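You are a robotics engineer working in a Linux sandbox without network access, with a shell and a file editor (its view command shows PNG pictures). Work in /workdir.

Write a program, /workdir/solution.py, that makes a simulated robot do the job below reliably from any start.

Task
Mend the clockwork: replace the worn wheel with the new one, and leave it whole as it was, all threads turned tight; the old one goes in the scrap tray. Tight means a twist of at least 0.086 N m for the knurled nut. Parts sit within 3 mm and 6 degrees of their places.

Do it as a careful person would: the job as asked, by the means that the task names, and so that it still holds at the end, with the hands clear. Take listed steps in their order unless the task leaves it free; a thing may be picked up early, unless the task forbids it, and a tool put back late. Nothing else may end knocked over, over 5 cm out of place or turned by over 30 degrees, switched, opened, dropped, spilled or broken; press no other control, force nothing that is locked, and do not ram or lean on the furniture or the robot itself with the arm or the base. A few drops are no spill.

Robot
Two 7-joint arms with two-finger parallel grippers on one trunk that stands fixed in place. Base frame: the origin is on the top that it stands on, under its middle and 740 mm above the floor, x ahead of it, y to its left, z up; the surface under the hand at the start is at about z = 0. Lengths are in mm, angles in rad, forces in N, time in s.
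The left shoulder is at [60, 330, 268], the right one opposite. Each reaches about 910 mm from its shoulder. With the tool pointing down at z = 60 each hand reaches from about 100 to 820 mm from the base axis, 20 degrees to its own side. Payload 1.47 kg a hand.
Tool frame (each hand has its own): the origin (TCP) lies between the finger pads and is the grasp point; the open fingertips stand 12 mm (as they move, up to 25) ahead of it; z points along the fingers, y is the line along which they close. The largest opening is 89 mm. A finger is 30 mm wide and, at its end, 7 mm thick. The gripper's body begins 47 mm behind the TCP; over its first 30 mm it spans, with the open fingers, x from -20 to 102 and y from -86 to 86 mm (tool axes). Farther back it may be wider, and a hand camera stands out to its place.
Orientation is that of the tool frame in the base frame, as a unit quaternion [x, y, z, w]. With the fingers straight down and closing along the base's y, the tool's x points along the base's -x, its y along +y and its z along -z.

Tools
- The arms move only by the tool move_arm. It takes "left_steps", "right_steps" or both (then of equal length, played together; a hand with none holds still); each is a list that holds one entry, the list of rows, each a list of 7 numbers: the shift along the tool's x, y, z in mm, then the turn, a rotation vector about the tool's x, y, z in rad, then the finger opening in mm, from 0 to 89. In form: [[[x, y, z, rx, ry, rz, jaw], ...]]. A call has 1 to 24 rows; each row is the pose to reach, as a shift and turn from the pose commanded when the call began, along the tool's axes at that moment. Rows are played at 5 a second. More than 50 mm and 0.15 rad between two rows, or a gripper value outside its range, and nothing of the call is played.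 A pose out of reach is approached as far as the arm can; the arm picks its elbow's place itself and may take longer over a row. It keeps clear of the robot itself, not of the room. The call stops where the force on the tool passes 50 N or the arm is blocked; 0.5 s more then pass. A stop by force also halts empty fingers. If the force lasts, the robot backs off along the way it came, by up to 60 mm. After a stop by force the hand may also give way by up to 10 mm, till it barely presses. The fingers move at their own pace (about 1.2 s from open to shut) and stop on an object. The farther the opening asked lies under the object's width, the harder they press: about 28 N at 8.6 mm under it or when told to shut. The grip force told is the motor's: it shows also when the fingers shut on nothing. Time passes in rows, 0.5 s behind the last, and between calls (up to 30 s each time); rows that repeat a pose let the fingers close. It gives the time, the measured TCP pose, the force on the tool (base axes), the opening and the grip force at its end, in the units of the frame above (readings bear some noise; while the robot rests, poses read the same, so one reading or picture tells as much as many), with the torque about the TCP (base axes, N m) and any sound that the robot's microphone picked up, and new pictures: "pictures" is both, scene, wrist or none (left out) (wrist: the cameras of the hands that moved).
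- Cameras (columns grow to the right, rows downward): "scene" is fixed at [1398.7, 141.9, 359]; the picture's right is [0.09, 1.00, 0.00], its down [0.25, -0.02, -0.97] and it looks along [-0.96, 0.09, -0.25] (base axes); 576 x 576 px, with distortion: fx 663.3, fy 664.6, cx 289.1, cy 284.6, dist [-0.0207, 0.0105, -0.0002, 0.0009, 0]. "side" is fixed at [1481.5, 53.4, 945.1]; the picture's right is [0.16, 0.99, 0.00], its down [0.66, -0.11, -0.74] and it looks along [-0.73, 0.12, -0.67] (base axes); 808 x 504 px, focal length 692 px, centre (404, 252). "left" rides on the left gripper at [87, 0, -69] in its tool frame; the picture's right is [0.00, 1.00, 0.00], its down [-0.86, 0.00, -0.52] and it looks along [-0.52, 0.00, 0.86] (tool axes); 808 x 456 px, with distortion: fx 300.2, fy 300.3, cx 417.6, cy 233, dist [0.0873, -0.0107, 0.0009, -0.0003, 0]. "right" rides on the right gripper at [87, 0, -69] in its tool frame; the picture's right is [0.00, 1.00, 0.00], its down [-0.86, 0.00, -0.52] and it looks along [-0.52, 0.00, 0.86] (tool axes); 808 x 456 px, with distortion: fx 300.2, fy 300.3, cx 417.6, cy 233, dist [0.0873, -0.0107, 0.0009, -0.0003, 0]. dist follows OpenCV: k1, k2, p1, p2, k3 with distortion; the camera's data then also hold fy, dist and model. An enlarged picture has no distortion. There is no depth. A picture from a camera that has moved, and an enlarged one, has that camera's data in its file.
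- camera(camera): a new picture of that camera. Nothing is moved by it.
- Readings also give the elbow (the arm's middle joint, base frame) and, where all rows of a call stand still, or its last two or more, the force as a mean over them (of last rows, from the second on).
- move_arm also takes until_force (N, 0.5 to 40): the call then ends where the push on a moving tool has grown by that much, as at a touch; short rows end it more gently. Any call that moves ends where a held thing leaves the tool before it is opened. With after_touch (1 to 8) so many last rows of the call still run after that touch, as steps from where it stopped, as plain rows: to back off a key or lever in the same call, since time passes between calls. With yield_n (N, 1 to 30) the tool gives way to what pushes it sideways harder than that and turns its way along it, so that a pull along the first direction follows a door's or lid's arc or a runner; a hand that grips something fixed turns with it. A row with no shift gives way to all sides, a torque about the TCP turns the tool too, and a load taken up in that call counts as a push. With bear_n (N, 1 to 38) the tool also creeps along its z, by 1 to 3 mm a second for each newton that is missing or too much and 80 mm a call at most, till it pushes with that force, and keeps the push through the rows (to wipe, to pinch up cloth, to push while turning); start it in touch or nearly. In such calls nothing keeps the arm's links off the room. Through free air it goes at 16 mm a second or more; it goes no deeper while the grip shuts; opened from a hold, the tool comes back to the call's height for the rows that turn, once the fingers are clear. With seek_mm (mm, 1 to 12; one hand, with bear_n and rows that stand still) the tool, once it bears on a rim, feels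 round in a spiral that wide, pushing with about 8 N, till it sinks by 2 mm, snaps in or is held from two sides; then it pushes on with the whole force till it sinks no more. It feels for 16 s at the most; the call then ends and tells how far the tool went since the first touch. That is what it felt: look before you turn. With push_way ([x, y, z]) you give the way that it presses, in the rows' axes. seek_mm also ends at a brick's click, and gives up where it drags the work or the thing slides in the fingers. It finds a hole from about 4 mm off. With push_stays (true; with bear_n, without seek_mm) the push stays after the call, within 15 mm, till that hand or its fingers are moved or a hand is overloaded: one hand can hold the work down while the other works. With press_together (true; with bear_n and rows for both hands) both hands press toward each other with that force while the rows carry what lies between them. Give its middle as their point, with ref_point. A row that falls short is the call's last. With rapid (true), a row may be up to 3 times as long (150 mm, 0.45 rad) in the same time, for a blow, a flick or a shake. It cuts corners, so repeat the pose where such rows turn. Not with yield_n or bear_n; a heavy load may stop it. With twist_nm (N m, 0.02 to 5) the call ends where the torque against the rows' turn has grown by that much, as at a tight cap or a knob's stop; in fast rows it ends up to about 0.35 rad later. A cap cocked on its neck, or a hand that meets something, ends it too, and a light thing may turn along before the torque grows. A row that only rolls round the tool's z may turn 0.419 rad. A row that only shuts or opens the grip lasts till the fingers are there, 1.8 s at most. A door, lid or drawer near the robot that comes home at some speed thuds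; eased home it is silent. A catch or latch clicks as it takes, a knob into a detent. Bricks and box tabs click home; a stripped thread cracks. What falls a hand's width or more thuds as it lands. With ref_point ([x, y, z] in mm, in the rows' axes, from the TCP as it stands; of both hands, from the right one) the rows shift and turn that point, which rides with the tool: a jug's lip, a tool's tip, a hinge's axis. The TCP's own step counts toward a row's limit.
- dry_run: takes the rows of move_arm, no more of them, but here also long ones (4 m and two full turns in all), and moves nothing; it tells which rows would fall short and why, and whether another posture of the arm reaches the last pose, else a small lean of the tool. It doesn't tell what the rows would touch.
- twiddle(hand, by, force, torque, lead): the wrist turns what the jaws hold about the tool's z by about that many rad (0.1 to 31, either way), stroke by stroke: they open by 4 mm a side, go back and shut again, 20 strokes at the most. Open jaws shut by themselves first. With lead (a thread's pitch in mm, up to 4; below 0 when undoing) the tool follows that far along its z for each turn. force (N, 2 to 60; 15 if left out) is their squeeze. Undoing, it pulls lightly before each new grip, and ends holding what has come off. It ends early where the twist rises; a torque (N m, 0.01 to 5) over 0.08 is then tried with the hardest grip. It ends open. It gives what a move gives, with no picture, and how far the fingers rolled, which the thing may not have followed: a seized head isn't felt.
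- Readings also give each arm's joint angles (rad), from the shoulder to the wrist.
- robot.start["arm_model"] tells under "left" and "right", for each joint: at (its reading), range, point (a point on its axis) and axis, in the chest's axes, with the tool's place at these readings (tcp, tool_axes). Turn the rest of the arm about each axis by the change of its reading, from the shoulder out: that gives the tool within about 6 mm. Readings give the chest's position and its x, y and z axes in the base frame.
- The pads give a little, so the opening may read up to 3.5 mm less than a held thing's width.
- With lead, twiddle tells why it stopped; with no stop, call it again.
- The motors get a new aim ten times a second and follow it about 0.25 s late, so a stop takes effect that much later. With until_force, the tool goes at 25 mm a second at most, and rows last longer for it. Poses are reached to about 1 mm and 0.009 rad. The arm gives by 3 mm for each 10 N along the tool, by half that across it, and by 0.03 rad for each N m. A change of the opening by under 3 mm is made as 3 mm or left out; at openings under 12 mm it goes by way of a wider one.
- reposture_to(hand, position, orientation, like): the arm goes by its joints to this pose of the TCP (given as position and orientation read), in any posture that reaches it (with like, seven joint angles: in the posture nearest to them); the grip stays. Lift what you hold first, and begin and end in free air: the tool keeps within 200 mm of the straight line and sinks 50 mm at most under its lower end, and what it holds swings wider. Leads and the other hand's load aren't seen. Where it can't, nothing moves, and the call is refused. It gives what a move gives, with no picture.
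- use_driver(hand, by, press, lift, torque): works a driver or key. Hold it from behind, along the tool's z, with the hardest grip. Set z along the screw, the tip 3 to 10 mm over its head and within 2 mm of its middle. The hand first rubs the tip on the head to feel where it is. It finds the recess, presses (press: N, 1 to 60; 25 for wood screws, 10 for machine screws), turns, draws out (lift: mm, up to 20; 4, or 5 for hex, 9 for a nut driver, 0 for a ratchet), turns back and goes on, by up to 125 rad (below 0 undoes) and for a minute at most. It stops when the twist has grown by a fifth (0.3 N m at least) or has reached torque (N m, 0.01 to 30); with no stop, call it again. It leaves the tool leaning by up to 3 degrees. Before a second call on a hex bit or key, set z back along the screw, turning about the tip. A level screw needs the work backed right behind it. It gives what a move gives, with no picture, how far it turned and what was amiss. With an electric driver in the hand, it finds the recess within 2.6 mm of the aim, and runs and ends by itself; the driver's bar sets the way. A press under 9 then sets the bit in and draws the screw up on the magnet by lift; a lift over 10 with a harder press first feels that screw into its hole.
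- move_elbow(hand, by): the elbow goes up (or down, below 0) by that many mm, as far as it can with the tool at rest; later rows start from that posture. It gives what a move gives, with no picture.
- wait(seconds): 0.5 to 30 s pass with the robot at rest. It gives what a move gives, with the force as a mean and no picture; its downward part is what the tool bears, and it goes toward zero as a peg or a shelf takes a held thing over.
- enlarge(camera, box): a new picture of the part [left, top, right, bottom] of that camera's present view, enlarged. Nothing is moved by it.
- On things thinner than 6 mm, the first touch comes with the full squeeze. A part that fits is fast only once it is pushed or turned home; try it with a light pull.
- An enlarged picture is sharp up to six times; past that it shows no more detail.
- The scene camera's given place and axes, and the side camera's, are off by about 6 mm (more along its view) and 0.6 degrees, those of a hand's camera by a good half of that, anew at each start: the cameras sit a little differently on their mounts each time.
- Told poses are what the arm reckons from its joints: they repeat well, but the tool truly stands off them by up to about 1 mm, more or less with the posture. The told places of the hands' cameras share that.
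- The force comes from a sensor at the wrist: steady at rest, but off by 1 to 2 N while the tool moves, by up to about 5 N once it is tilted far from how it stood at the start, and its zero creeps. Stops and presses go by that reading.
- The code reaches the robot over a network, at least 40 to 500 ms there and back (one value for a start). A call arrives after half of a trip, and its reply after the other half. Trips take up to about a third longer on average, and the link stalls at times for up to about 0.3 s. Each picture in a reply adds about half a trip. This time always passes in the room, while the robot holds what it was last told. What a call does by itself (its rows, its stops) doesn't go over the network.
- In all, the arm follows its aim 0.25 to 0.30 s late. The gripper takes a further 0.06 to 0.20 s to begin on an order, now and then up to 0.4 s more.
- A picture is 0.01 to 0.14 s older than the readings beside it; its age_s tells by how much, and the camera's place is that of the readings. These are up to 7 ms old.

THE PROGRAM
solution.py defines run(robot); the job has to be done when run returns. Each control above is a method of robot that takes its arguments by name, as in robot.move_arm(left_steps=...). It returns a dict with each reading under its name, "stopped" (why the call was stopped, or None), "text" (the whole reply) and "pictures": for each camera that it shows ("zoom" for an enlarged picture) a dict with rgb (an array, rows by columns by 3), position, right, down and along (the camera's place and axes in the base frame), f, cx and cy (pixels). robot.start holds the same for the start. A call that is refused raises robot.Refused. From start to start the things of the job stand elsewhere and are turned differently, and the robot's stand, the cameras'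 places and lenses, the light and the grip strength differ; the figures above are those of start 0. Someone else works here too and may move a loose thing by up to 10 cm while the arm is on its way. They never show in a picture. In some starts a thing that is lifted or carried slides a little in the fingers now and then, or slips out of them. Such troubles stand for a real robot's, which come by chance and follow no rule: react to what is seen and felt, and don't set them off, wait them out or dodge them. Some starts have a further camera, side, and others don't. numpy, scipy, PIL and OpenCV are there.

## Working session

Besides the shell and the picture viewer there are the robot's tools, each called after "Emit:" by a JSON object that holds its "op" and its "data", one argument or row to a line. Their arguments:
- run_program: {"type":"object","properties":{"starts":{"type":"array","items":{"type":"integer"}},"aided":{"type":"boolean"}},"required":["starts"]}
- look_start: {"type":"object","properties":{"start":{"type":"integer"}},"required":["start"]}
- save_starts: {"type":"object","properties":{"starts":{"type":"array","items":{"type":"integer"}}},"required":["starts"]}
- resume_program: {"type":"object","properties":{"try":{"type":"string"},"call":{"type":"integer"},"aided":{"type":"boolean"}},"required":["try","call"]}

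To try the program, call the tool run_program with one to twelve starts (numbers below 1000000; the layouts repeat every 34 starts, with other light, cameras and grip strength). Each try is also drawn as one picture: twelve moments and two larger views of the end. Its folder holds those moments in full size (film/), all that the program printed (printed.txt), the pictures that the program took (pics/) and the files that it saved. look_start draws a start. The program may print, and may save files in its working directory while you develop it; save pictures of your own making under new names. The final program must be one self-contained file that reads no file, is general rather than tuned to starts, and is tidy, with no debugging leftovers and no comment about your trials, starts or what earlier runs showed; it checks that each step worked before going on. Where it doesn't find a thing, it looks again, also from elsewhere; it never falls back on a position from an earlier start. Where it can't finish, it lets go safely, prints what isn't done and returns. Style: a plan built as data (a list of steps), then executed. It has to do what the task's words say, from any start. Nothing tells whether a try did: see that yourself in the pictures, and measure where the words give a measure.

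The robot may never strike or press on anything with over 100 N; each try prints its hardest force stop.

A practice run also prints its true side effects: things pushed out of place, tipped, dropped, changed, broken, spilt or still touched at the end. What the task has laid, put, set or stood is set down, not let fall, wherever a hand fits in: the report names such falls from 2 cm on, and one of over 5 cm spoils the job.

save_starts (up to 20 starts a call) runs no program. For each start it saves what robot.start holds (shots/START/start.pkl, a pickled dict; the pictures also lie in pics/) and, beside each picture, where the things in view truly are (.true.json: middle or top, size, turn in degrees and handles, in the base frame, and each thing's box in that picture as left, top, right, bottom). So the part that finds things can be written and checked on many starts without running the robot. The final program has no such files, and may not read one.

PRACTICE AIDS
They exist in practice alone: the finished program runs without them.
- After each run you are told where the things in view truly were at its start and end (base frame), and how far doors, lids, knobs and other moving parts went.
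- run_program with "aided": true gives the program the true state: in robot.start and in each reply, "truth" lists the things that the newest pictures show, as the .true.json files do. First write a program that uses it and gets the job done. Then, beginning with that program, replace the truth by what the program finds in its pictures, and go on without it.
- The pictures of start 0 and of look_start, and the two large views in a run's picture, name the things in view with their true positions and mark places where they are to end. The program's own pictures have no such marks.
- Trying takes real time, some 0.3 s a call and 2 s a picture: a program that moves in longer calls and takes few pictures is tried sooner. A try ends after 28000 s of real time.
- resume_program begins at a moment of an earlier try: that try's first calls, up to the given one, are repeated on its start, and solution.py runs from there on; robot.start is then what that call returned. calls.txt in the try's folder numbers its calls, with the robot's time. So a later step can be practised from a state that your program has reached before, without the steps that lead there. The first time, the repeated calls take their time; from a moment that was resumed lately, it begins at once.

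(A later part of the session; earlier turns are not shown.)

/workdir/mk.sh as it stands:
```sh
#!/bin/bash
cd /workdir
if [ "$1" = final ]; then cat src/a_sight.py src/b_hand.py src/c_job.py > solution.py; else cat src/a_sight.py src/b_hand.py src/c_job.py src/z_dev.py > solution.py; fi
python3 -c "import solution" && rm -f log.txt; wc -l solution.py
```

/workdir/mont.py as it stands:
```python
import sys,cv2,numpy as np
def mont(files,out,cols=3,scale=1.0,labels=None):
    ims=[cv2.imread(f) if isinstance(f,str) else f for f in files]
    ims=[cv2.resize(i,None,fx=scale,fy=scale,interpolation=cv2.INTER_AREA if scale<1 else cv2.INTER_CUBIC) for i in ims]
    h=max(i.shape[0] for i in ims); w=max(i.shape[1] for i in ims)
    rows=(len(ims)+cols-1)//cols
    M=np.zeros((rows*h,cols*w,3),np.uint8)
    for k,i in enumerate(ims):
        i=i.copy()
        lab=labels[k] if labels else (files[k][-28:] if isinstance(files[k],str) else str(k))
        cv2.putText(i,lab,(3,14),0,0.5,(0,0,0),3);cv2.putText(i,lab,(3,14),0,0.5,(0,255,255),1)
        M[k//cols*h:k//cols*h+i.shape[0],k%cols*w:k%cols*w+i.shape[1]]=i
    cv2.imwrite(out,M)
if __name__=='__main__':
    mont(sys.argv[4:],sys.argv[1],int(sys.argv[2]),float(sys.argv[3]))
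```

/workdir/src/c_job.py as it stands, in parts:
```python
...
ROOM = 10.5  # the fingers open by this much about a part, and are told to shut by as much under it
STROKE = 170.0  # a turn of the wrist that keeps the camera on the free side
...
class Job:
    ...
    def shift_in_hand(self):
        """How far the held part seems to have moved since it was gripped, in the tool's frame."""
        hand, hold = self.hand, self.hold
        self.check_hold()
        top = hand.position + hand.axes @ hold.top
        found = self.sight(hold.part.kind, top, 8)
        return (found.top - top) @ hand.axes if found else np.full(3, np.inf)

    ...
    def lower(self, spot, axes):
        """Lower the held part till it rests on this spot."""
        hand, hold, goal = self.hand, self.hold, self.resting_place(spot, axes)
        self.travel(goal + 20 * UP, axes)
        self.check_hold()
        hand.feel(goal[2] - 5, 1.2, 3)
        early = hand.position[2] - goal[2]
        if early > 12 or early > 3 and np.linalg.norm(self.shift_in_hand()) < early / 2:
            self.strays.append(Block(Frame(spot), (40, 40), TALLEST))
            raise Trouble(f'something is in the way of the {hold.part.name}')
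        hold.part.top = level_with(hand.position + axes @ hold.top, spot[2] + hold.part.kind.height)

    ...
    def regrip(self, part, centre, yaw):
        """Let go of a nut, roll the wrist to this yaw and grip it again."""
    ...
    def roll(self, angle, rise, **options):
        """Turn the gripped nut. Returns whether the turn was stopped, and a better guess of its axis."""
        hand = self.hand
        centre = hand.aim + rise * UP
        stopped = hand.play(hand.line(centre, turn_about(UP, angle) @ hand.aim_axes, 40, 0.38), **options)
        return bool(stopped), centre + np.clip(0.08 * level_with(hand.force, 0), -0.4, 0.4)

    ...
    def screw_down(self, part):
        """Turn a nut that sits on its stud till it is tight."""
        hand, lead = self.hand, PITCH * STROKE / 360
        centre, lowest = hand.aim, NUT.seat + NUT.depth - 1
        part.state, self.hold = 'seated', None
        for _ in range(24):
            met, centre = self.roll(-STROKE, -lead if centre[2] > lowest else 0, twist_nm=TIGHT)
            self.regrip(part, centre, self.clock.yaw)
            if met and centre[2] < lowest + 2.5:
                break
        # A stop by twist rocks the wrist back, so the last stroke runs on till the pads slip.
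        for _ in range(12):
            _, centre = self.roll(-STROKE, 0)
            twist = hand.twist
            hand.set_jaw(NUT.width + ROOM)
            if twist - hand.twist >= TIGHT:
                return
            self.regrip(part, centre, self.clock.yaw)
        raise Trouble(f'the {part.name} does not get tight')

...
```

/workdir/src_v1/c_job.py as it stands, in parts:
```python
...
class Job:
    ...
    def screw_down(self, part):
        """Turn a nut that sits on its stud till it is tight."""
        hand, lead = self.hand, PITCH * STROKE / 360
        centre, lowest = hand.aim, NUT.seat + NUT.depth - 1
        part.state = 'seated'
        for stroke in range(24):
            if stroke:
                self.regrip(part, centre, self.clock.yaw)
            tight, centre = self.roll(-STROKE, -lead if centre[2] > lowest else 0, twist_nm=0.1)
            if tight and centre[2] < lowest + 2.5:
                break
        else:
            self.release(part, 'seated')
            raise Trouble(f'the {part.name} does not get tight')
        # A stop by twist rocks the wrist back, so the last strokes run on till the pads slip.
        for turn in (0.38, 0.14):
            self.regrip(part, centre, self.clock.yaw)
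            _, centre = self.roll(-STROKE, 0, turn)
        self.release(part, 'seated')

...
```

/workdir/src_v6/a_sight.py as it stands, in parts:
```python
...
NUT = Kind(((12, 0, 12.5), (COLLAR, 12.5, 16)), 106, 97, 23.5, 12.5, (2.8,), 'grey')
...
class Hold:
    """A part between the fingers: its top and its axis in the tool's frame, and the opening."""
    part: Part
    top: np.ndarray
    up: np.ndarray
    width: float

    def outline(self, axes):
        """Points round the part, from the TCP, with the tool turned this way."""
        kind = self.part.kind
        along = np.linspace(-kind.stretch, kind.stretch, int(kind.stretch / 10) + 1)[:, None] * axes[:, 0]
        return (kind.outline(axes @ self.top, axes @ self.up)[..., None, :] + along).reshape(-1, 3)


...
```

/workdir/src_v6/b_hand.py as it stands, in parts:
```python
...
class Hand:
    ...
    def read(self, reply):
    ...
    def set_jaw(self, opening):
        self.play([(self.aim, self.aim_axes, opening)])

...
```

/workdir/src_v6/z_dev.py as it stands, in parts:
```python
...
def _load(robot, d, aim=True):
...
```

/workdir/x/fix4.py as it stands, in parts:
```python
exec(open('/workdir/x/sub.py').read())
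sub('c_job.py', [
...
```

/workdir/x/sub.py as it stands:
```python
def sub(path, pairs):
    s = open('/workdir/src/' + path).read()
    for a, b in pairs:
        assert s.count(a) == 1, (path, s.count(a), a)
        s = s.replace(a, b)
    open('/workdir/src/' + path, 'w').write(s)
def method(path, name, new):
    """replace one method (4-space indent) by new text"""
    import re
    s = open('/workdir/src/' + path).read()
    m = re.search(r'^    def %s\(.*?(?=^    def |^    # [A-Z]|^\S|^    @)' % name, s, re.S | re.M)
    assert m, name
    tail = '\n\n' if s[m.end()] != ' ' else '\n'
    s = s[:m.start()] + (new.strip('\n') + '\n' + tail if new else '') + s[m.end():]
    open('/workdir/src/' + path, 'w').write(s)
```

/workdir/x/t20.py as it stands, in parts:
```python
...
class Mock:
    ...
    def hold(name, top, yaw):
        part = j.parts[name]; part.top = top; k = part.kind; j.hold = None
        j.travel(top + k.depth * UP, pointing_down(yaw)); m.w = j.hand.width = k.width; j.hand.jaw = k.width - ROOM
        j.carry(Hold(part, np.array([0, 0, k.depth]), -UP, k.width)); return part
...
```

Emit:
{"op": "run_program", "data": {
  "starts": [358,359,360,361,362,363,364,365,366,367,368,369]
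}}

```text
start 358: the program ran to its end; ended at 843 s after 415 calls; force stops 0; side effects: none; picture: runs/048_start358/film.png
truly, at the start (base frame, mm): barrel wheel middle [573.0, 212.0, 50.0], turned 45.0 degrees; six spoke wheel middle [598.0, 238.0, 53.0], turned 45.0 degrees; escape wheel middle [643.0, 282.0, 60.0], turned 45.0 degrees; new wheel middle [521.0, -13.0, 21.0], turned -152.0 degrees; movement bridge middle [605.0, 244.0, 85.0], turned 45.0 degrees; knurled nut middle [540.0, 179.0, 98.0], turned 45.0 degrees; knurled nut middle [670.0, 309.0, 98.0], turned 45.0 degrees; worn wheel middle [622.0, 261.0, 57.0], turned 45.0 degrees; scrap tray top [803.0, 258.0, 16.0], turned 45.0 degrees; clock leaflet middle [482.0, 485.0, 133.0], turned 58.0 degrees
truly, at the end (base frame, mm): barrel wheel middle [573.0, 212.0, 50.0], turned 45.0 degrees; six spoke wheel middle [598.0, 238.0, 53.0], turned 45.0 degrees; escape wheel middle [643.0, 282.0, 60.0], turned 45.0 degrees; new wheel middle [622.0, 261.0, 57.0], turned -153.0 degrees; movement bridge middle [605.0, 244.0, 84.0], turned 45.0 degrees; knurled nut middle [540.0, 179.0, 98.0], turned 81.0 degrees; knurled nut middle [670.0, 309.0, 98.0], turned 77.0 degrees; worn wheel middle [784.0, 258.0, 32.0], turned 9.0 degrees; scrap tray top [803.0, 258.0, 16.0], turned 45.0 degrees; clockwork middle [605.0, 244.0, 55.0], turned 45.0 degrees; green project board middle [647.0, 202.0, 16.0], turned 45.0 degrees; scrap tray middle [803.0, 258.0, 23.0], turned 45.0 degrees; clock leaflet middle [482.0, 485.0, 133.0], turned 58.0 degrees
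The clockwork is mended.

start 359: the program ran to its end; ended at 987 s after 427 calls; force stops 0; side effects: none; picture: runs/048_start359/film.png
truly, at the start (base frame, mm): barrel wheel middle [537.0, 247.0, 50.0], turned 45.0 degrees; six spoke wheel middle [563.0, 273.0, 53.0], turned 45.0 degrees; escape wheel middle [607.0, 317.0, 60.0], turned 45.0 degrees; new wheel middle [498.0, 8.0, 21.0], turned -157.0 degrees; movement bridge middle [569.0, 279.0, 85.0], turned 45.0 degrees; knurled nut middle [504.0, 214.0, 98.0], turned 45.0 degrees; knurled nut middle [634.0, 344.0, 98.0], turned 45.0 degrees; worn wheel middle [586.0, 296.0, 57.0], turned 45.0 degrees; scrap tray top [767.0, 293.0, 16.0], turned 45.0 degrees; clock leaflet middle [447.0, 503.0, 133.0], turned 54.0 degrees; clockwork middle [569.0, 279.0, 55.0], turned 45.0 degrees; green project board middle [612.0, 237.0, 16.0], turned 45.0 degrees; scrap tray middle [767.0, 293.0, 23.0], turned 45.0 degrees
truly, at the end (base frame, mm): barrel wheel middle [537.0, 247.0, 50.0], turned 45.0 degrees; six spoke wheel middle [563.0, 272.0, 53.0], turned 45.0 degrees; escape wheel middle [608.0, 317.0, 60.0], turned 46.0 degrees; new wheel middle [586.0, 295.0, 57.0], turned -157.0 degrees; movement bridge middle [569.0, 279.0, 84.0], turned 45.0 degrees; knurled nut middle [504.0, 214.0, 98.0], turned 81.0 degrees; knurled nut middle [635.0, 343.0, 98.0], turned 77.0 degrees; worn wheel middle [762.0, 292.0, 37.0], turned 0.0 degrees; scrap tray top [767.0, 293.0, 16.0], turned 45.0 degrees; clockwork middle [569.0, 279.0, 55.0], turned 45.0 degrees; green project board middle [612.0, 237.0, 16.0], turned 45.0 degrees; scrap tray middle [767.0, 293.0, 23.0], turned 45.0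 degrees; clock leaflet middle [447.0, 503.0, 133.0], turned 54.0 degrees
screw the near nut tight: the near nut does not stand where it stood
The clockwork is mended.

start 360: the program ran to its end; ended at 847 s after 402 calls; force stops 0; side effects: none; picture: runs/048_start360/film.png
truly, at the start (base frame, mm): barrel wheel middle [502.0, 212.0, 50.0], turned 45.0 degrees; six spoke wheel middle [528.0, 238.0, 53.0], turned 45.0 degrees; escape wheel middle [572.0, 282.0, 60.0], turned 45.0 degrees; new wheel middle [409.0, 120.0, 33.0], turned 57.0 degrees; movement bridge middle [534.0, 244.0, 85.0], turned 45.0 degrees; knurled nut middle [469.0, 179.0, 98.0], turned 45.0 degrees; knurled nut middle [599.0, 309.0, 98.0], turned 45.0 degrees; worn wheel middle [551.0, 261.0, 57.0], turned 45.0 degrees; scrap tray top [732.0, 258.0, 16.0], turned 45.0 degrees; clock leaflet middle [360.0, 467.0, 133.0], turned 58.0 degrees; clockwork middle [534.0, 244.0, 55.0], turned 45.0 degrees; green project board middle [576.0, 202.0, 16.0], turned 45.0 degrees; scrap tray middle [732.0, 258.0, 23.0], turned 45.0 degrees
truly, at the end (base frame, mm): barrel wheel middle [502.0, 212.0, 50.0], turned 45.0 degrees; six spoke wheel middle [527.0, 237.0, 53.0], turned 45.0 degrees; escape wheel middle [572.0, 282.0, 60.0], turned 44.0 degrees; new wheel middle [551.0, 260.0, 57.0], turned 57.0 degrees; movement bridge middle [534.0, 244.0, 84.0], turned 45.0 degrees; knurled nut middle [468.0, 179.0, 98.0], turned 78.0 degrees; knurled nut middle [599.0, 309.0, 98.0], turned 77.0 degrees; worn wheel middle [721.0, 258.0, 37.0], turned 0.0 degrees; scrap tray top [732.0, 258.0, 16.0], turned 45.0 degrees; clockwork middle [533.0, 244.0, 55.0], turned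 45.0 degrees; green project board middle [576.0, 201.0, 16.0], turned 45.0 degrees; scrap tray middle [732.0, 258.0, 23.0], turned 45.0 degrees; clock leaflet middle [360.0, 467.0, 133.0], turned 58.0 degrees
The clockwork is mended.

start 361: the program ran to its end; ended at 1038 s after 520 calls; force stops 0; side effects: none; picture: runs/048_start361/film.png
truly, at the start (base frame, mm): barrel wheel middle [502.0, 283.0, 50.0], turned 45.0 degrees; six spoke wheel middle [527.0, 308.0, 53.0], turned 45.0 degrees; escape wheel middle [572.0, 353.0, 60.0], turned 45.0 degrees; new wheel middle [441.0, 132.0, 33.0], turned 148.0 degrees; movement bridge middle [534.0, 315.0, 85.0], turned 45.0 degrees; knurled nut middle [469.0, 250.0, 98.0], turned 45.0 degrees; knurled nut middle [599.0, 380.0, 98.0], turned 45.0 degrees; worn wheel middle [551.0, 332.0, 57.0], turned 45.0 degrees; scrap tray top [732.0, 329.0, 16.0], turned 45.0 degrees; clock leaflet middle [381.0, 468.0, 133.0], turned 46.0 degrees; green project board middle [576.0, 272.0, 16.0], turned 45.0 degrees; clockwork middle [534.0, 315.0, 55.0], turned 45.0 degrees
truly, at the end (base frame, mm): barrel wheel middle [502.0, 283.0, 50.0], turned 45.0 degrees; six spoke wheel middle [527.0, 308.0, 53.0], turned 45.0 degrees; escape wheel middle [572.0, 353.0, 60.0], turned 45.0 degrees; new wheel middle [551.0, 331.0, 57.0], turned 112.0 degrees; movement bridge middle [535.0, 314.0, 84.0], turned 45.0 degrees; knurled nut middle [469.0, 249.0, 98.0], turned 78.0 degrees; knurled nut middle [599.0, 380.0, 98.0], turned 75.0 degrees; worn wheel middle [721.0, 326.0, 37.0], turned 0.0 degrees; scrap tray top [732.0, 329.0, 16.0], turned 45.0 degrees; clockwork middle [534.0, 314.0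, 55.0], turned 45.0 degrees; green project board middle [576.0, 272.0, 16.0], turned 45.0 degrees; scrap tray middle [732.0, 329.0, 23.0], turned 45.0 degrees; clock leaflet middle [381.0, 468.0, 133.0], turned 46.0 degrees
fit the new wheel: the new wheel does not stand where it stood
fit the new wheel: the fingers met something on their way to the new wheel
The clockwork is mended.

start 362: the program ran to its end; ended at 805 s after 418 calls; force stops 0; side effects: none; picture: runs/048_start362/film.png
truly, at the start (base frame, mm): barrel wheel middle [431.0, 212.0, 50.0], turned 45.0 degrees; six spoke wheel middle [457.0, 238.0, 53.0], turned 45.0 degrees; escape wheel middle [501.0, 282.0, 60.0], turned 45.0 degrees; new wheel middle [368.0, 110.0, 33.0], turned 173.0 degrees; movement bridge middle [463.0, 244.0, 85.0], turned 45.0 degrees; knurled nut middle [398.0, 179.0, 98.0], turned 45.0 degrees; knurled nut middle [528.0, 309.0, 98.0], turned 45.0 degrees; worn wheel middle [480.0, 261.0, 57.0], turned 45.0 degrees; scrap tray top [661.0, 258.0, 16.0], turned 45.0 degrees; clock leaflet middle [330.0, 376.0, 133.0], turned 45.0 degrees; clockwork middle [463.0, 244.0, 55.0], turned 45.0 degrees
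truly, at the end (base frame, mm): barrel wheel middle [431.0, 212.0, 50.0], turned 45.0 degrees; six spoke wheel middle [457.0, 237.0, 53.0], turned 45.0 degrees; escape wheel middle [501.0, 281.0, 60.0], turned 46.0 degrees; new wheel middle [480.0, 260.0, 57.0], turned 173.0 degrees; movement bridge middle [463.0, 244.0, 84.0], turned 45.0 degrees; knurled nut middle [398.0, 178.0, 98.0], turned 76.0 degrees; knurled nut middle [528.0, 309.0, 98.0], turned 74.0 degrees; worn wheel middle [651.0, 257.0, 37.0], turned 1.0 degrees; scrap tray top [661.0, 258.0, 16.0], turned 45.0 degrees; clockwork middle [463.0, 243.0, 55.0], turned 45.0 degrees; green project board middle [506.0, 201.0, 16.0], turned 45.0 degrees; scrap tray middle [661.0, 258.0, 23.0], turned 45.0 degrees; clock leaflet middle [330.0, 376.0, 133.0], turned 45.0 degrees
unscrew the near nut: it slipped out of the fingers
The clockwork is mended.

start 363: the program ran to its end; ended at 856 s after 458 calls; force stops 0; side effects: none; picture: runs/048_start363/film.png
truly, at the start (base frame, mm): barrel wheel middle [502.0, 212.0, 50.0], turned 45.0 degrees; six spoke wheel middle [528.0, 238.0, 53.0], turned 45.0 degrees; escape wheel middle [572.0, 282.0, 60.0], turned 45.0 degrees; new wheel middle [587.0, 68.0, 33.0], turned -127.0 degrees; movement bridge middle [534.0, 244.0, 85.0], turned 45.0 degrees; knurled nut middle [469.0, 179.0, 98.0], turned 45.0 degrees; knurled nut middle [599.0, 309.0, 98.0], turned 45.0 degrees; worn wheel middle [551.0, 261.0, 57.0], turned 45.0 degrees; scrap tray top [732.0, 258.0, 16.0], turned 45.0 degrees; clock leaflet middle [308.0, 328.0, 133.0], turned 40.0 degrees; clockwork middle [534.0, 244.0, 55.0], turned 45.0 degrees
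truly, at the end (base frame, mm): barrel wheel middle [502.0, 212.0, 50.0], turned 45.0 degrees; six spoke wheel middle [527.0, 238.0, 53.0], turned 45.0 degrees; escape wheel middle [572.0, 282.0, 60.0], turned 46.0 degrees; new wheel middle [551.0, 261.0, 57.0], turned -125.0 degrees; movement bridge middle [533.0, 244.0, 84.0], turned 45.0 degrees; knurled nut middle [469.0, 179.0, 98.0], turned 167.0 degrees; knurled nut middle [599.0, 309.0, 98.0], turned 76.0 degrees; worn wheel middle [722.0, 256.0, 37.0], turned 0.0 degrees; scrap tray top [732.0, 258.0, 16.0], turned 45.0 degrees; clockwork middle [534.0, 244.0, 55.0], turned 45.0 degrees; green project board middle [576.0, 201.0, 16.0], turned 45.0 degrees; scrap tray middle [732.0, 258.0, 23.0], turned 45.0 degrees; clock leaflet middle [308.0, 328.0, 133.0], turned 40.0 degrees
refit the bridge: it slipped out of the fingers
screw the near nut tight: it slipped out of the fingers
The clockwork is mended.

start 364: the program ran to its end; ended at 911 s after 426 calls; force stops 0; side effects: none; picture: runs/048_start364/film.png
truly, at the start (base frame, mm): barrel wheel middle [502.0, 283.0, 50.0], turned 45.0 degrees; six spoke wheel middle [527.0, 308.0, 53.0], turned 45.0 degrees; escape wheel middle [572.0, 353.0, 60.0], turned 45.0 degrees; new wheel middle [474.0, 140.0, 33.0], turned 109.0 degrees; movement bridge middle [534.0, 315.0, 85.0], turned 45.0 degrees; knurled nut middle [469.0, 250.0, 98.0], turned 45.0 degrees; knurled nut middle [599.0, 380.0, 98.0], turned 45.0 degrees; worn wheel middle [551.0, 332.0, 57.0], turned 45.0 degrees; scrap tray top [732.0, 329.0, 16.0], turned 45.0 degrees; clock leaflet middle [336.0, 496.0, 133.0], turned 36.0 degrees; clockwork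 middle [534.0, 315.0, 55.0], turned 45.0 degrees; green project board middle [576.0, 272.0, 16.0], turned 45.0 degrees; scrap tray middle [732.0, 329.0, 23.0], turned 45.0 degrees
truly, at the end (base frame, mm): barrel wheel middle [501.0, 283.0, 50.0], turned 45.0 degrees; six spoke wheel middle [527.0, 308.0, 53.0], turned 45.0 degrees; escape wheel middle [571.0, 353.0, 60.0], turned 49.0 degrees; new wheel middle [550.0, 332.0, 57.0], turned -162.0 degrees; movement bridge middle [534.0, 314.0, 84.0], turned 45.0 degrees; knurled nut middle [468.0, 250.0, 98.0], turned 79.0 degrees; knurled nut middle [599.0, 380.0, 98.0], turned 80.0 degrees; worn wheel middle [722.0, 328.0, 37.0], turned 3.0 degrees; scrap tray top [732.0, 329.0, 16.0], turned 45.0 degrees; clockwork middle [533.0, 315.0, 55.0], turned 45.0 degrees; green project board middle [576.0, 272.0, 16.0], turned 45.0 degrees; scrap tray middle [732.0, 329.0, 23.0], turned 45.0 degrees; clock leaflet middle [336.0, 496.0, 133.0], turned 36.0 degrees
screw the far nut tight: it slipped out of the fingers
The clockwork is mended.

start 365: the program ran to its end; ended at 828 s after 403 calls; force stops 0; side effects: none; picture: runs/048_start365/film.png
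truly, at the start (base frame, mm): barrel wheel middle [573.0, 212.0, 50.0], turned 45.0 degrees; six spoke wheel middle [598.0, 238.0, 53.0], turned 45.0 degrees; escape wheel middle [643.0, 282.0, 60.0], turned 45.0 degrees; new wheel middle [504.0, 77.0, 33.0], turned 14.0 degrees; movement bridge middle [605.0, 244.0, 85.0], turned 45.0 degrees; knurled nut middle [540.0, 179.0, 98.0], turned 45.0 degrees; knurled nut middle [670.0, 309.0, 98.0], turned 45.0 degrees; worn wheel middle [622.0, 261.0, 57.0], turned 45.0 degrees; scrap tray top [739.0, 179.0, 16.0], turned 175.0 degrees; clock leaflet middle [386.0, 383.0, 133.0], turned 38.0 degrees; clockwork middle [605.0, 244.0, 55.0], turned 45.0 degrees; green project board middle [647.0, 202.0, 16.0], turned 45.0 degrees
truly, at the end (base frame, mm): barrel wheel middle [572.0, 212.0, 50.0], turned 45.0 degrees; six spoke wheel middle [598.0, 238.0, 53.0], turned 45.0 degrees; escape wheel middle [643.0, 282.0, 60.0], turned 45.0 degrees; new wheel middle [621.0, 261.0, 57.0], turned 15.0 degrees; movement bridge middle [605.0, 244.0, 84.0], turned 45.0 degrees; knurled nut middle [539.0, 179.0, 98.0], turned 76.0 degrees; knurled nut middle [670.0, 309.0, 98.0], turned 73.0 degrees; worn wheel middle [733.0, 180.0, 37.0], turned 2.0 degrees; scrap tray top [739.0, 179.0, 16.0], turned 175.0 degrees; scrap tray middle [739.0, 179.0, 23.0], turned 175.0 degrees; clockwork middle [604.0, 244.0, 55.0], turned 45.0 degrees; green project board middle [647.0, 202.0, 16.0], turned 45.0 degrees; clock leaflet middle [386.0, 383.0, 133.0], turned 38.0 degrees
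The clockwork is mended.

start 366: the program ran to its end; ended at 1162 s after 537 calls; force stops 0; side effects: none; picture: runs/048_start366/film.png
truly, at the start (base frame, mm): barrel wheel middle [431.0, 212.0, 50.0], turned 45.0 degrees; six spoke wheel middle [457.0, 238.0, 53.0], turned 45.0 degrees; escape wheel middle [501.0, 282.0, 60.0], turned 45.0 degrees; new wheel middle [371.0, 31.0, 33.0], turned -81.0 degrees; movement bridge middle [463.0, 244.0, 85.0], turned 45.0 degrees; knurled nut middle [398.0, 179.0, 98.0], turned 45.0 degrees; knurled nut middle [528.0, 309.0, 98.0], turned 45.0 degrees; worn wheel middle [480.0, 261.0, 57.0], turned 45.0 degrees; scrap tray top [661.0, 258.0, 16.0], turned 45.0 degrees; clock leaflet middle [343.0, 498.0, 133.0], turned 26.0 degrees; clockwork middle [463.0, 244.0, 55.0], turned 45.0 degrees; green project board middle [506.0, 202.0, 16.0], turned 45.0 degrees
truly, at the end (base frame, mm): barrel wheel middle [431.0, 213.0, 50.0], turned 45.0 degrees; six spoke wheel middle [456.0, 238.0, 53.0], turned 45.0 degrees; escape wheel middle [501.0, 283.0, 60.0], turned 49.0 degrees; new wheel middle [480.0, 261.0, 57.0], turned -81.0 degrees; movement bridge middle [463.0, 244.0, 84.0], turned 45.0 degrees; knurled nut middle [398.0, 180.0, 98.0], turned 77.0 degrees; knurled nut middle [528.0, 309.0, 98.0], turned -116.0 degrees; worn wheel middle [650.0, 259.0, 37.0], turned 1.0 degrees; scrap tray top [661.0, 258.0, 16.0], turned 45.0 degrees; clockwork middle [463.0, 245.0, 55.0], turned 45.0 degrees; green project board middle [505.0, 202.0, 16.0], turned 45.0 degrees; scrap tray middle [661.0, 258.0, 23.0], turned 45.0 degrees; clock leaflet middle [343.0, 498.0, 133.0], turned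 26.0 degrees
unscrew the far nut: it slipped out of the fingers
unscrew the far nut: something is in the way of the far nut
unscrew the far nut: something is in the way of the far nut
unscrew the far nut: something is in the way of the far nut
unscrew the far nut: something is in the way of the far nut
unscrew the far nut: something is in the way of the far nut
unscrew the far nut: something is in the way of the far nut
unscrew the far nut: something is in the way of the far nut
unscrew the far nut: something is in the way of the far nut
unscrew the far nut: something is in the way of the far nut
unscrew the far nut: something is in the way of the far nut
lift off the escape wheel: it slipped out of the fingers
The clockwork is mended.

start 367: the program ran to its end; ended at 1625 s after 719 calls; force stops 0; side effects: none; picture: runs/048_start367/film.png
truly, at the start (base frame, mm): barrel wheel middle [502.0, 212.0, 50.0], turned 45.0 degrees; six spoke wheel middle [527.0, 238.0, 53.0], turned 45.0 degrees; escape wheel middle [572.0, 282.0, 60.0], turned 45.0 degrees; new wheel middle [436.0, 83.0, 33.0], turned 33.0 degrees; movement bridge middle [534.0, 244.0, 85.0], turned 45.0 degrees; knurled nut middle [469.0, 179.0, 98.0], turned 45.0 degrees; knurled nut middle [599.0, 309.0, 98.0], turned 45.0 degrees; worn wheel middle [551.0, 261.0, 57.0], turned 45.0 degrees; scrap tray top [732.0, 258.0, 16.0], turned 45.0 degrees; clock leaflet middle [370.0, 462.0, 133.0], turned 48.0 degrees; clockwork middle [534.0, 244.0, 55.0], turned 45.0 degrees; green project board middle [576.0, 202.0, 16.0], turned 45.0 degrees; scrap tray middle [732.0, 258.0, 23.0], turned 45.0 degrees
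truly, at the end (base frame, mm): barrel wheel middle [502.0, 212.0, 50.0], turned 45.0 degrees; six spoke wheel middle [528.0, 238.0, 53.0], turned 45.0 degrees; escape wheel middle [572.0, 282.0, 60.0], turned 45.0 degrees; new wheel middle [551.0, 261.0, 57.0], turned 115.0 degrees; movement bridge middle [534.0, 245.0, 84.0], turned 45.0 degrees; knurled nut middle [469.0, 179.0, 98.0], turned -91.0 degrees; knurled nut middle [599.0, 309.0, 98.0], turned -170.0 degrees; worn wheel middle [721.0, 256.0, 37.0], turned 4.0 degrees; scrap tray top [732.0, 258.0, 16.0], turned 45.0 degrees; clockwork middle [534.0, 244.0, 55.0], turned 45.0 degrees; green project board middle [576.0, 202.0, 16.0], turned 45.0 degrees; scrap tray middle [732.0, 258.0, 23.0], turned 45.0 degrees; clock leaflet middle [370.0, 462.0, 133.0], turned 48.0 degrees
fit the new wheel: the new wheel does not stand where it stood
fit the new wheel: it slipped out of the fingers
fit the new wheel: it slipped out of the fingers
fit the new wheel: the fingers missed the new wheel
screw the far nut tight: the far nut does not get tight
The clockwork is mended.

start 368: the program ran to its end; ended at 937 s after 429 calls; force stops 0; side effects: none; picture: runs/048_start368/film.png
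truly, at the start (base frame, mm): barrel wheel middle [431.0, 283.0, 50.0], turned 45.0 degrees; six spoke wheel middle [457.0, 308.0, 53.0], turned 45.0 degrees; escape wheel middle [501.0, 353.0, 60.0], turned 45.0 degrees; new wheel middle [407.0, 68.0, 33.0], turned -67.0 degrees; movement bridge middle [463.0, 315.0, 85.0], turned 45.0 degrees; knurled nut middle [398.0, 250.0, 98.0], turned 45.0 degrees; knurled nut middle [528.0, 380.0, 98.0], turned 45.0 degrees; worn wheel middle [480.0, 332.0, 57.0], turned 45.0 degrees; scrap tray top [661.0, 329.0, 16.0], turned 45.0 degrees; clock leaflet middle [335.0, 576.0, 133.0], turned 39.0 degrees; clockwork middle [463.0, 315.0, 55.0], turned 45.0 degrees; green project board middle [506.0, 272.0, 16.0], turned 45.0 degrees; scrap tray middle [661.0, 329.0, 23.0], turned 45.0 degrees
truly, at the end (base frame, mm): barrel wheel middle [431.0, 283.0, 50.0], turned 45.0 degrees; six spoke wheel middle [456.0, 308.0, 53.0], turned 45.0 degrees; escape wheel middle [500.0, 353.0, 60.0], turned 45.0 degrees; new wheel middle [479.0, 332.0, 57.0], turned -66.0 degrees; movement bridge middle [463.0, 315.0, 84.0], turned 45.0 degrees; knurled nut middle [398.0, 250.0, 98.0], turned 78.0 degrees; knurled nut middle [527.0, 380.0, 98.0], turned 76.0 degrees; worn wheel middle [650.0, 328.0, 37.0], turned 0.0 degrees; scrap tray top [661.0, 329.0, 16.0], turned 45.0 degrees; clockwork middle [462.0, 315.0, 55.0], turned 45.0 degrees; green project board middle [505.0, 272.0, 16.0], turned 45.0 degrees; scrap tray middle [661.0, 329.0, 23.0], turned 45.0 degrees; clock leaflet middle [335.0, 576.0, 133.0], turned 39.0 degrees
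The clockwork is mended.

start 369: the program ran to its end; ended at 797 s after 415 calls; force stops 0; side effects: none; picture: runs/048_start369/film.png
truly, at the start (base frame, mm): barrel wheel middle [502.0, 283.0, 50.0], turned 45.0 degrees; six spoke wheel middle [527.0, 308.0, 53.0], turned 45.0 degrees; escape wheel middle [572.0, 353.0, 60.0], turned 45.0 degrees; new wheel middle [453.0, 156.0, 33.0], turned 2.0 degrees; movement bridge middle [534.0, 315.0, 85.0], turned 45.0 degrees; knurled nut middle [469.0, 250.0, 98.0], turned 45.0 degrees; knurled nut middle [599.0, 380.0, 98.0], turned 45.0 degrees; worn wheel middle [551.0, 332.0, 57.0], turned 45.0 degrees; scrap tray top [732.0, 329.0, 16.0], turned 45.0 degrees; clock leaflet middle [343.0, 499.0, 133.0], turned 24.0 degrees; clockwork middle [534.0, 315.0, 55.0], turned 45.0 degrees; green project board middle [576.0, 272.0, 16.0], turned 45.0 degrees
truly, at the end (base frame, mm): barrel wheel middle [502.0, 283.0, 50.0], turned 45.0 degrees; six spoke wheel middle [527.0, 308.0, 53.0], turned 45.0 degrees; escape wheel middle [572.0, 353.0, 60.0], turned 45.0 degrees; new wheel middle [550.0, 331.0, 57.0], turned 5.0 degrees; movement bridge middle [534.0, 314.0, 84.0], turned 45.0 degrees; knurled nut middle [469.0, 249.0, 98.0], turned 75.0 degrees; knurled nut middle [598.0, 380.0, 98.0], turned 74.0 degrees; worn wheel middle [721.0, 327.0, 37.0], turned 0.0 degrees; scrap tray top [732.0, 329.0, 16.0], turned 45.0 degrees; clockwork middle [534.0, 314.0, 55.0], turned 45.0 degrees; green project board middle [576.0, 272.0, 16.0], turned 45.0 degrees; scrap tray middle [732.0, 329.0, 23.0], turned 45.0 degrees; clock leaflet middle [343.0, 499.0, 133.0], turned 24.0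 degrees
The clockwork is mended.
```

```bash
cd /workdir && P=runs/048_start366/pics; ls $P/*.png | sed 's/.*\///; s/.png//' | sed -n '18,52p' | tr '\n' ' '; python3 mont.py v/a.png 4 0.42 $(ls $P/*.png | sed -n '23,42p')
```

```text
097_left 100_left 102_zoom 106_zoom 149_zoom 154_left 156_zoom 159_left 163_left 165_zoom 169_zoom 201_zoom 206_zoom 211_zoom 215_zoom 221_zoom 227_zoom 232_zoom 236_zoom 243_zoom 249_zoom 255_zoom 263_left 266_left 268_zoom 272_zoom 285_left 287_left 290_zoom 294_zoom 301_left 304_zoom 307_left 310_left 315_zoom 
```

View /workdir/v/a.png

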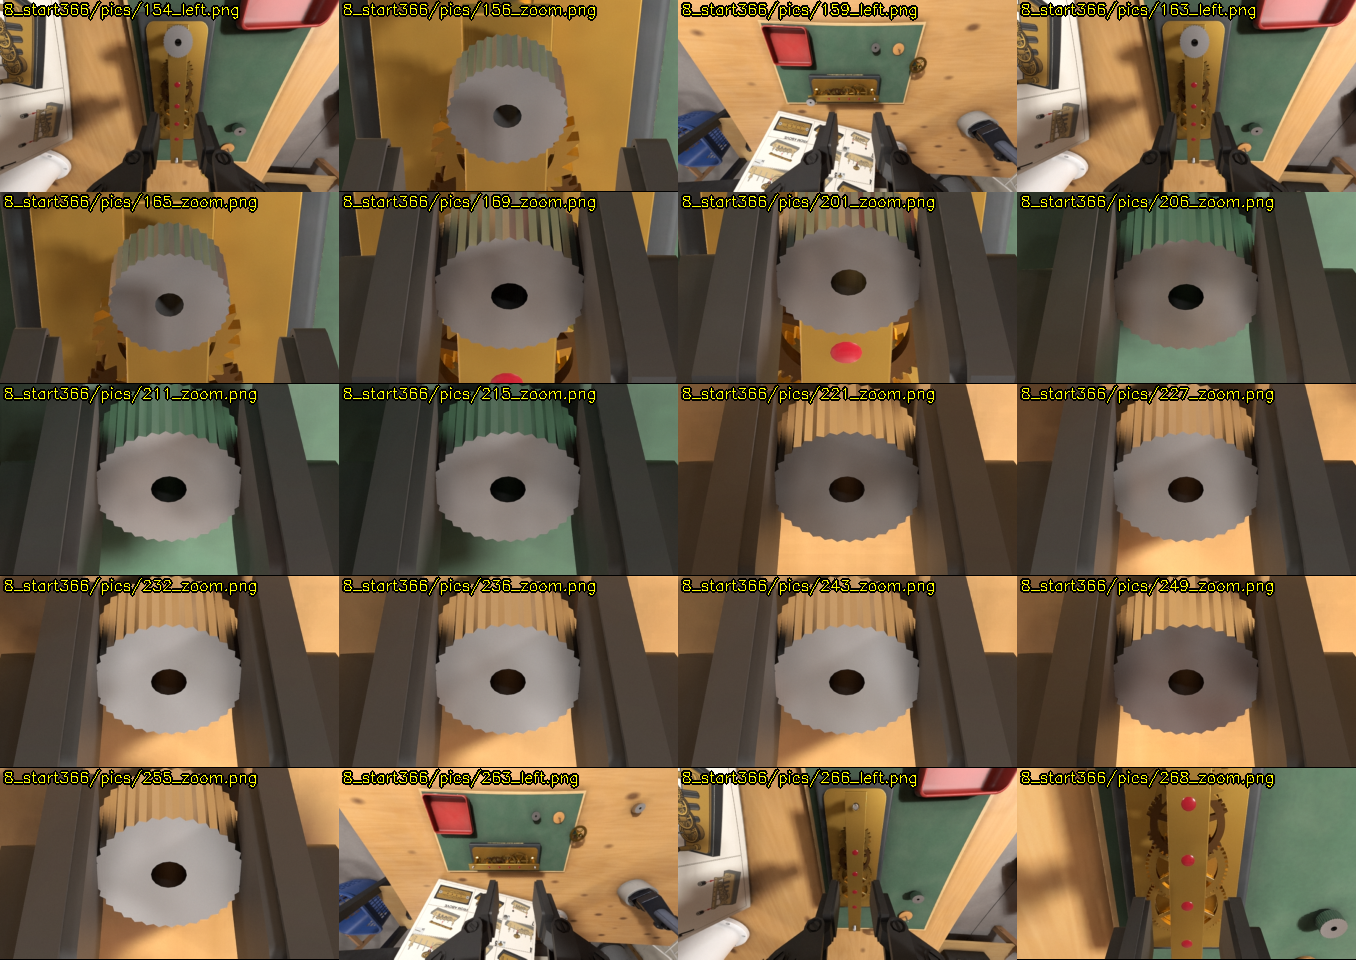

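```bash
cd /workdir && cat > x/fix5.py <<'EOF'
exec(open('/workdir/x/sub.py').read())
sub('a_sight.py', [
("""    up: np.ndarray
    width: float

""", """    up: np.ndarray
    width: float
    early: float = 0.0  # how much too soon it last touched down

"""),
])
sub('c_job.py', [
('''        """Lower the held part till it rests on this spot."""
''', '''        """Lower the held part till it rests on this spot.

        A touch that comes too soon means an obstacle, unless the part has slid
        in the fingers or the touch came just as soon at the spot before.
        """
'''),
("""        if early > 12 or early > 3 and np.linalg.norm(self.shift_in_hand()) < early / 2:
""", """        unexpected, hold.early = early > 3 and abs(early - hold.early) > 2, early
        if early > 12 or unexpected and np.linalg.norm(self.shift_in_hand()) < early / 2:
"""),
])
EOF
python3 x/fix5.py && ./mk.sh; for r in 020 029 030 032 037 044; do python3 x/tw.py $r; done | sort -k3 -n | awk 'NR<=10 || NR%12==0'; cat x/tw.py
```

```text
1624 solution.py
020_start200 gf 0 
020_start206 gf 0 
044_start326 gf 20 | T-85 0.10 | T-88 0.14
020_start202 gf 21 
029_start218 gf 21 
030_start231 gf 21 | T-85 0.11 | T-84 0.06 0.08 0.12
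020_start203 gf 22 
029_start212 gf 22 | T-85 0.16 | T-87 0.08 0.08 0.10
029_start215 gf 22 | T-90 0.03 0.12 | T-87 0.17
037_start272 gf 22 | T-86 0.13 | T-86 0.12
044_start323 gf 22 | T-87 0.07 0.15 | T-87 0.13
030_start221 gf 26 | T-87 0.12 | T-84 0.19
030_start222 gf 27 | T-88 0.09 0.05 0.10 | T-84 0.13
037_start273 gf 27 | T-87 0.11 | T-88 0.13
044_start332 gf 27 | T-89 0.11 | T-83 0.18
import glob,re,sys
for d in sorted(sum([glob.glob('runs/%s*'%p) for p in sys.argv[1:]],[])):
    L=open(d+'/log.txt').read().split('\n'); out=[]; gf=[]
    for i,l in enumerate(L):
        m=re.search(r'jaw 13 .*gf ([\d.]+)',l)
        if m: gf.append(float(m.group(1)))
        if 'STEP screw' in l: out.append('|')
        if 'roll True' in l: out.append('T%s'%re.search(r'yaw (-?\d+)',l).group(1))
        if ' roll ' in l and 'jaw 34' in L[i+1]:
            out.append('%.2f'%(float(re.search(r'Tz (-?[\d.]+)',l).group(1))-float(re.search(r'Tz (-?[\d.]+)',L[i+1]).group(1))))
    print(d[5:], 'gf %.0f'%(sum(gf)/max(len(gf),1)), ' '.join(out))
```

Emit:
{"op": "run_program", "data": {
  "starts": [367]
}}

```text
start 367: the program ran to its end; ended at 903 s after 404 calls; force stops 0; side effects: none; picture: runs/049_start367/film.png
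truly, at the start (base frame, mm): barrel wheel middle [502.0, 212.0, 50.0], turned 45.0 degrees; six spoke wheel middle [527.0, 238.0, 53.0], turned 45.0 degrees; escape wheel middle [572.0, 282.0, 60.0], turned 45.0 degrees; new wheel middle [436.0, 83.0, 33.0], turned 33.0 degrees; movement bridge middle [534.0, 244.0, 85.0], turned 45.0 degrees; knurled nut middle [469.0, 179.0, 98.0], turned 45.0 degrees; knurled nut middle [599.0, 309.0, 98.0], turned 45.0 degrees; worn wheel middle [551.0, 261.0, 57.0], turned 45.0 degrees; scrap tray top [732.0, 258.0, 16.0], turned 45.0 degrees; clock leaflet middle [370.0, 462.0, 133.0], turned 48.0 degrees; clockwork middle [534.0, 244.0, 55.0], turned 45.0 degrees; green project board middle [576.0, 202.0, 16.0], turned 45.0 degrees; scrap tray middle [732.0, 258.0, 23.0], turned 45.0 degrees
truly, at the end (base frame, mm): barrel wheel middle [502.0, 212.0, 50.0], turned 45.0 degrees; six spoke wheel middle [527.0, 237.0, 53.0], turned 45.0 degrees; escape wheel middle [572.0, 282.0, 60.0], turned 45.0 degrees; new wheel middle [551.0, 261.0, 57.0], turned 33.0 degrees; movement bridge middle [534.0, 244.0, 84.0], turned 45.0 degrees; knurled nut middle [468.0, 179.0, 98.0], turned 77.0 degrees; knurled nut middle [599.0, 309.0, 98.0], turned 77.0 degrees; worn wheel middle [722.0, 257.0, 37.0], turned 0.0 degrees; scrap tray top [732.0, 258.0, 16.0], turned 45.0 degrees; clockwork middle [534.0, 244.0, 55.0], turned 45.0 degrees; green project board middle [576.0, 201.0, 16.0], turned 45.0 degrees; scrap tray middle [732.0, 258.0, 23.0], turned 45.0 degrees; clock leaflet middle [370.0, 462.0, 133.0], turned 48.0 degrees
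The clockwork is mended.
```

```bash
cd /workdir && python3 x/tw.py 049; awk '/STEP screw the far/,/STEP screw the near/' runs/049_start367/log.txt | grep -E "roll|jaw|ENTERED|onpin" | cut -c1-190 | tail -14; echo; awk -F'[ ]' '{print $4}' runs/048_start367/calls.txt | cat -n | sed -n '500,719p' | awk '{printf "%s", ($2=="move_arm"?".":($2=="camera"?"C"$1:($2=="enlarge"?"Z"$1:"r")))}'; echo; ls runs/048_start367/pics/*.png | sed 's/.*\///; s/.png//' | tail -32 | tr '\n' ' '
```

```text
049_start367 gf 27 | T-88 0.10 | T-85 0.10
 316  662.6   roll False yaw -125 p [598.8 308.4 122.6] e [0.32 0.03 0.23] F [0.6 0.3 0.2] Tz 0.0 w 23.8 c [ 91.68  -0.91 122.37]
 318  669.5   roll False yaw -125 p [599.  309.  122.1] e [0.47 0.61 0.11] F [1.1 2.8 0. ] Tz 0.02 w 23.1 c [ 91.9   -0.82 121.99]
 320  676.5   roll False yaw -125 p [599.  308.5 121.3] e [ 0.39 -0.12 -0.31] F [0.9 0.3 0.1] Tz 0.0 w 23.8 c [ 91.97  -0.85 121.61]
 322  683.4   roll False yaw -125 p [598.7 308.5 121. ] e [ 0.01 -0.14 -0.23] F [0.5 0.6 0.1] Tz 0.0 w 23.8 c [ 92.03  -0.85 121.23]
 324  690.6   roll False yaw -125 p [598.9 308.9 121.2] e [0.17 0.21 0.34] F [1.  0.2 0.2] Tz 0.0 w 23.1 c [ 92.1   -0.89 120.86]
 326  697.6   roll False yaw -125 p [598.5 308.2 121.2] e [-0.31 -0.51  0.72] F [-0.3  0.6  2.7] Tz 0.02 w 23.8 c [ 92.12  -0.84 120.48]
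 328  704.5   roll False yaw -125 p [598.4 308.1 120.7] e [-0.38 -0.65  0.6 ] F [-0.7 -0.2  3.3] Tz 0.0 w 23.8 c [ 92.06  -0.81 120.1 ]
 330  711.0   roll False yaw -125 p [598.7 308.4 119.3] e [-0.03 -0.34 -0.42] F [0.4 0.6 0.3] Tz 0.02 w 23.1 c [ 92.12  -0.8  119.72]
 332  718.2   roll False yaw -125 p [598.3 307.9 119.5] e [-0.46 -0.89  0.16] F [ 0.  -2.1  0.2] Tz 0.02 w 23.8 c [ 92.    -0.92 119.34]
 334  725.6   roll False yaw -125 p [598.7 308.5 118.7] e [-0.06 -0.12 -0.27] F [0.2 0.4 0.1] Tz 0.02 w 23.8 c [ 92.04  -0.91 118.97]
 336  732.3   roll True yaw -88 p [598.5 307.9 118.6] e [0. 0. 0.] F [-0.2 -0.1  0.1] Tz -0.07 w 23.8 c [ 92.02  -0.9  118.59]
 338  739.0   roll False yaw -124 p [598.9 308.8 118.2] e [ 0.14  0.16 -0.39] F [-0.4  0.2  0.5] Tz 0.11 w 23.1 c [ 92.01  -0.87 118.59]
 339  740.5   jaw 34 p [598.9 308.8 118.2] e [ 0.14  0.16 -0.39] F [0.2 0.1 0.1] Tz 0.01 w 34.3 gf 0.1
 346  753.1  onpin far nut (array([ 91.6,  -0.3, 106. ]), array([ 0.45, -0.11]))

..................................................rC551.C553.C555.Z557...Z561...................................................Z613.Z615...................................rr..rC656.Z658.rC661.C663.Z665.Z667...Z671...Z675..................................r..rrC715.Z717.r
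483_zoom 485_left 487_left 493_zoom 496_zoom 501_zoom 506_zoom 516_left 518_zoom 520_left 522_left 524_zoom 526_zoom 530_zoom 534_zoom 608_left 610_left 612_left 614_zoom 618_zoom 672_zoom 674_zoom 717_left 719_zoom 722_left 724_left 726_zoom 728_zoom 732_zoom 736_zoom 778_left 780_zoom 
```

```bash
cd /workdir && cat tb.sh; cat > x/e_phase.py <<'EOF'
def run(robot):
    j = _load(robot, _D[0], aim=False)
    hand = j.hand; part = j.parts['far nut']; centre = hand.aim
    for k in range(12):
        j.regrip(part, centre, j.clock.yaw)
        _, centre = j.roll(4 * k - STROKE, 0)
        t, w = hand.twist, hand.width
        hand.set_jaw(NUT.width + ROOM)
        _print(4 * k, round(t - hand.twist, 2), w, end=' | ')
EOF
ls runs/049_start367
```

```text
#!/bin/bash
# tb.sh experiment.py state.pkl... : dev build that goes on from saved states (_D, in order)
cd /workdir; ./mk.sh >/dev/null; e=$1; shift
python3 - "$@" <<'PY' >> solution.py
import sys, base64
print("import base64\n_D = [pickle.loads(base64.b64decode(b)) for b in %r]" % [base64.b64encode(open(f, 'rb').read()).decode() for f in sys.argv[1:]])
print("def _mine(robot): return min(_D, key=lambda d: np.linalg.norm(d['aim'][0] - robot.start['left_position']))")
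PY
cat $e >> solution.py; python3 -c "import solution" && rm -f log.txt
calls.txt
film
film.png
log.txt
pics
printed.txt
solution.py
state_1.pkl
state_10.pkl
state_11.pkl
state_12.pkl
state_13.pkl
state_14.pkl
state_2.pkl
state_3.pkl
state_4.pkl
state_5.pkl
state_6.pkl
state_7.pkl
state_8.pkl
state_9.pkl
```

```bash
cd /workdir && ./tb.sh x/e_phase.py runs/049_start367/state_11.pkl
```

```text
(no output)
```

Emit:
{"op": "resume_program", "data": {
  "try": "049_start367",
  "call": 339
}}

```text
start 367: the program ran to its end; ended at 834 s after 36 calls; force stops 0; side effects: none; picture: runs/050_start367/film.png
truly, at the start (base frame, mm): barrel wheel middle [502.0, 212.0, 50.0], turned 45.0 degrees; six spoke wheel middle [527.0, 238.0, 53.0], turned 45.0 degrees; escape wheel middle [572.0, 282.0, 60.0], turned 45.0 degrees; new wheel middle [436.0, 83.0, 33.0], turned 33.0 degrees; movement bridge middle [534.0, 244.0, 85.0], turned 45.0 degrees; knurled nut middle [469.0, 179.0, 98.0], turned 45.0 degrees; knurled nut middle [599.0, 309.0, 98.0], turned 45.0 degrees; worn wheel middle [551.0, 261.0, 57.0], turned 45.0 degrees; scrap tray top [732.0, 258.0, 16.0], turned 45.0 degrees; clock leaflet middle [370.0, 462.0, 133.0], turned 48.0 degrees; clockwork middle [534.0, 244.0, 55.0], turned 45.0 degrees; green project board middle [576.0, 202.0, 16.0], turned 45.0 degrees; scrap tray middle [732.0, 258.0, 23.0], turned 45.0 degrees
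truly, at the end (base frame, mm): barrel wheel middle [502.0, 212.0, 50.0], turned 45.0 degrees; six spoke wheel middle [527.0, 238.0, 53.0], turned 45.0 degrees; escape wheel middle [572.0, 282.0, 60.0], turned 45.0 degrees; new wheel middle [551.0, 261.0, 57.0], turned 33.0 degrees; movement bridge middle [534.0, 244.0, 85.0], turned 45.0 degrees; knurled nut middle [564.0, 86.0, 20.0], turned 96.0 degrees; knurled nut middle [599.0, 309.0, 98.0], turned 74.0 degrees; worn wheel middle [722.0, 257.0, 37.0], turned 0.0 degrees; scrap tray top [732.0, 258.0, 16.0], turned 45.0 degrees; clockwork middle [534.0, 244.0, 55.0], turned 45.0 degrees; green project board middle [576.0, 202.0, 16.0], turned 45.0 degrees; scrap tray middle [732.0, 258.0, 23.0], turned 45.0 degrees; clock leaflet middle [370.0, 462.0, 133.0], turned 48.0 degrees
0 0.09 23.1 | 4 0.13 23.8 | 8 0.08 23.8 | 12 0.07 23.8 | 16 0.05 23.8 | 20 0.1 23.8 | 24 0.17 23.8 | 28 0.15 23.1 | 32 0.11 23.8 | 36 0.15 23.8 | 40 0.14 23.8 | 44 0.12 23.8 |
```

```bash
cd /workdir && cat > x/fix6.py <<'EOF'
exec(open('/workdir/x/sub.py').read())
sub('c_job.py', [
("""        # A stop by twist rocks the wrist back, so the last stroke runs on till the pads slip.
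        for _ in range(12):
            _, centre = self.roll(-STROKE, 0)
""", """        # A stop by twist rocks the wrist back, so the last strokes run on till the pads slip.
        # Each ends at another place on the knurl, since the twist that is left depends on it.
        for short in range(0, 96, 8):
            _, centre = self.roll(short - STROKE, 0)
"""),
])
EOF
python3 x/fix6.py && ./mk.sh final; awk 'length > 108 {print FILENAME": "FNR": "length}' solution.py; mkdir -p src_v7; cp src/* src_v7/; md5sum solution.py
```

```text
1520 solution.py
9a4b02b835a4519ff803c475950d8097  solution.py
```

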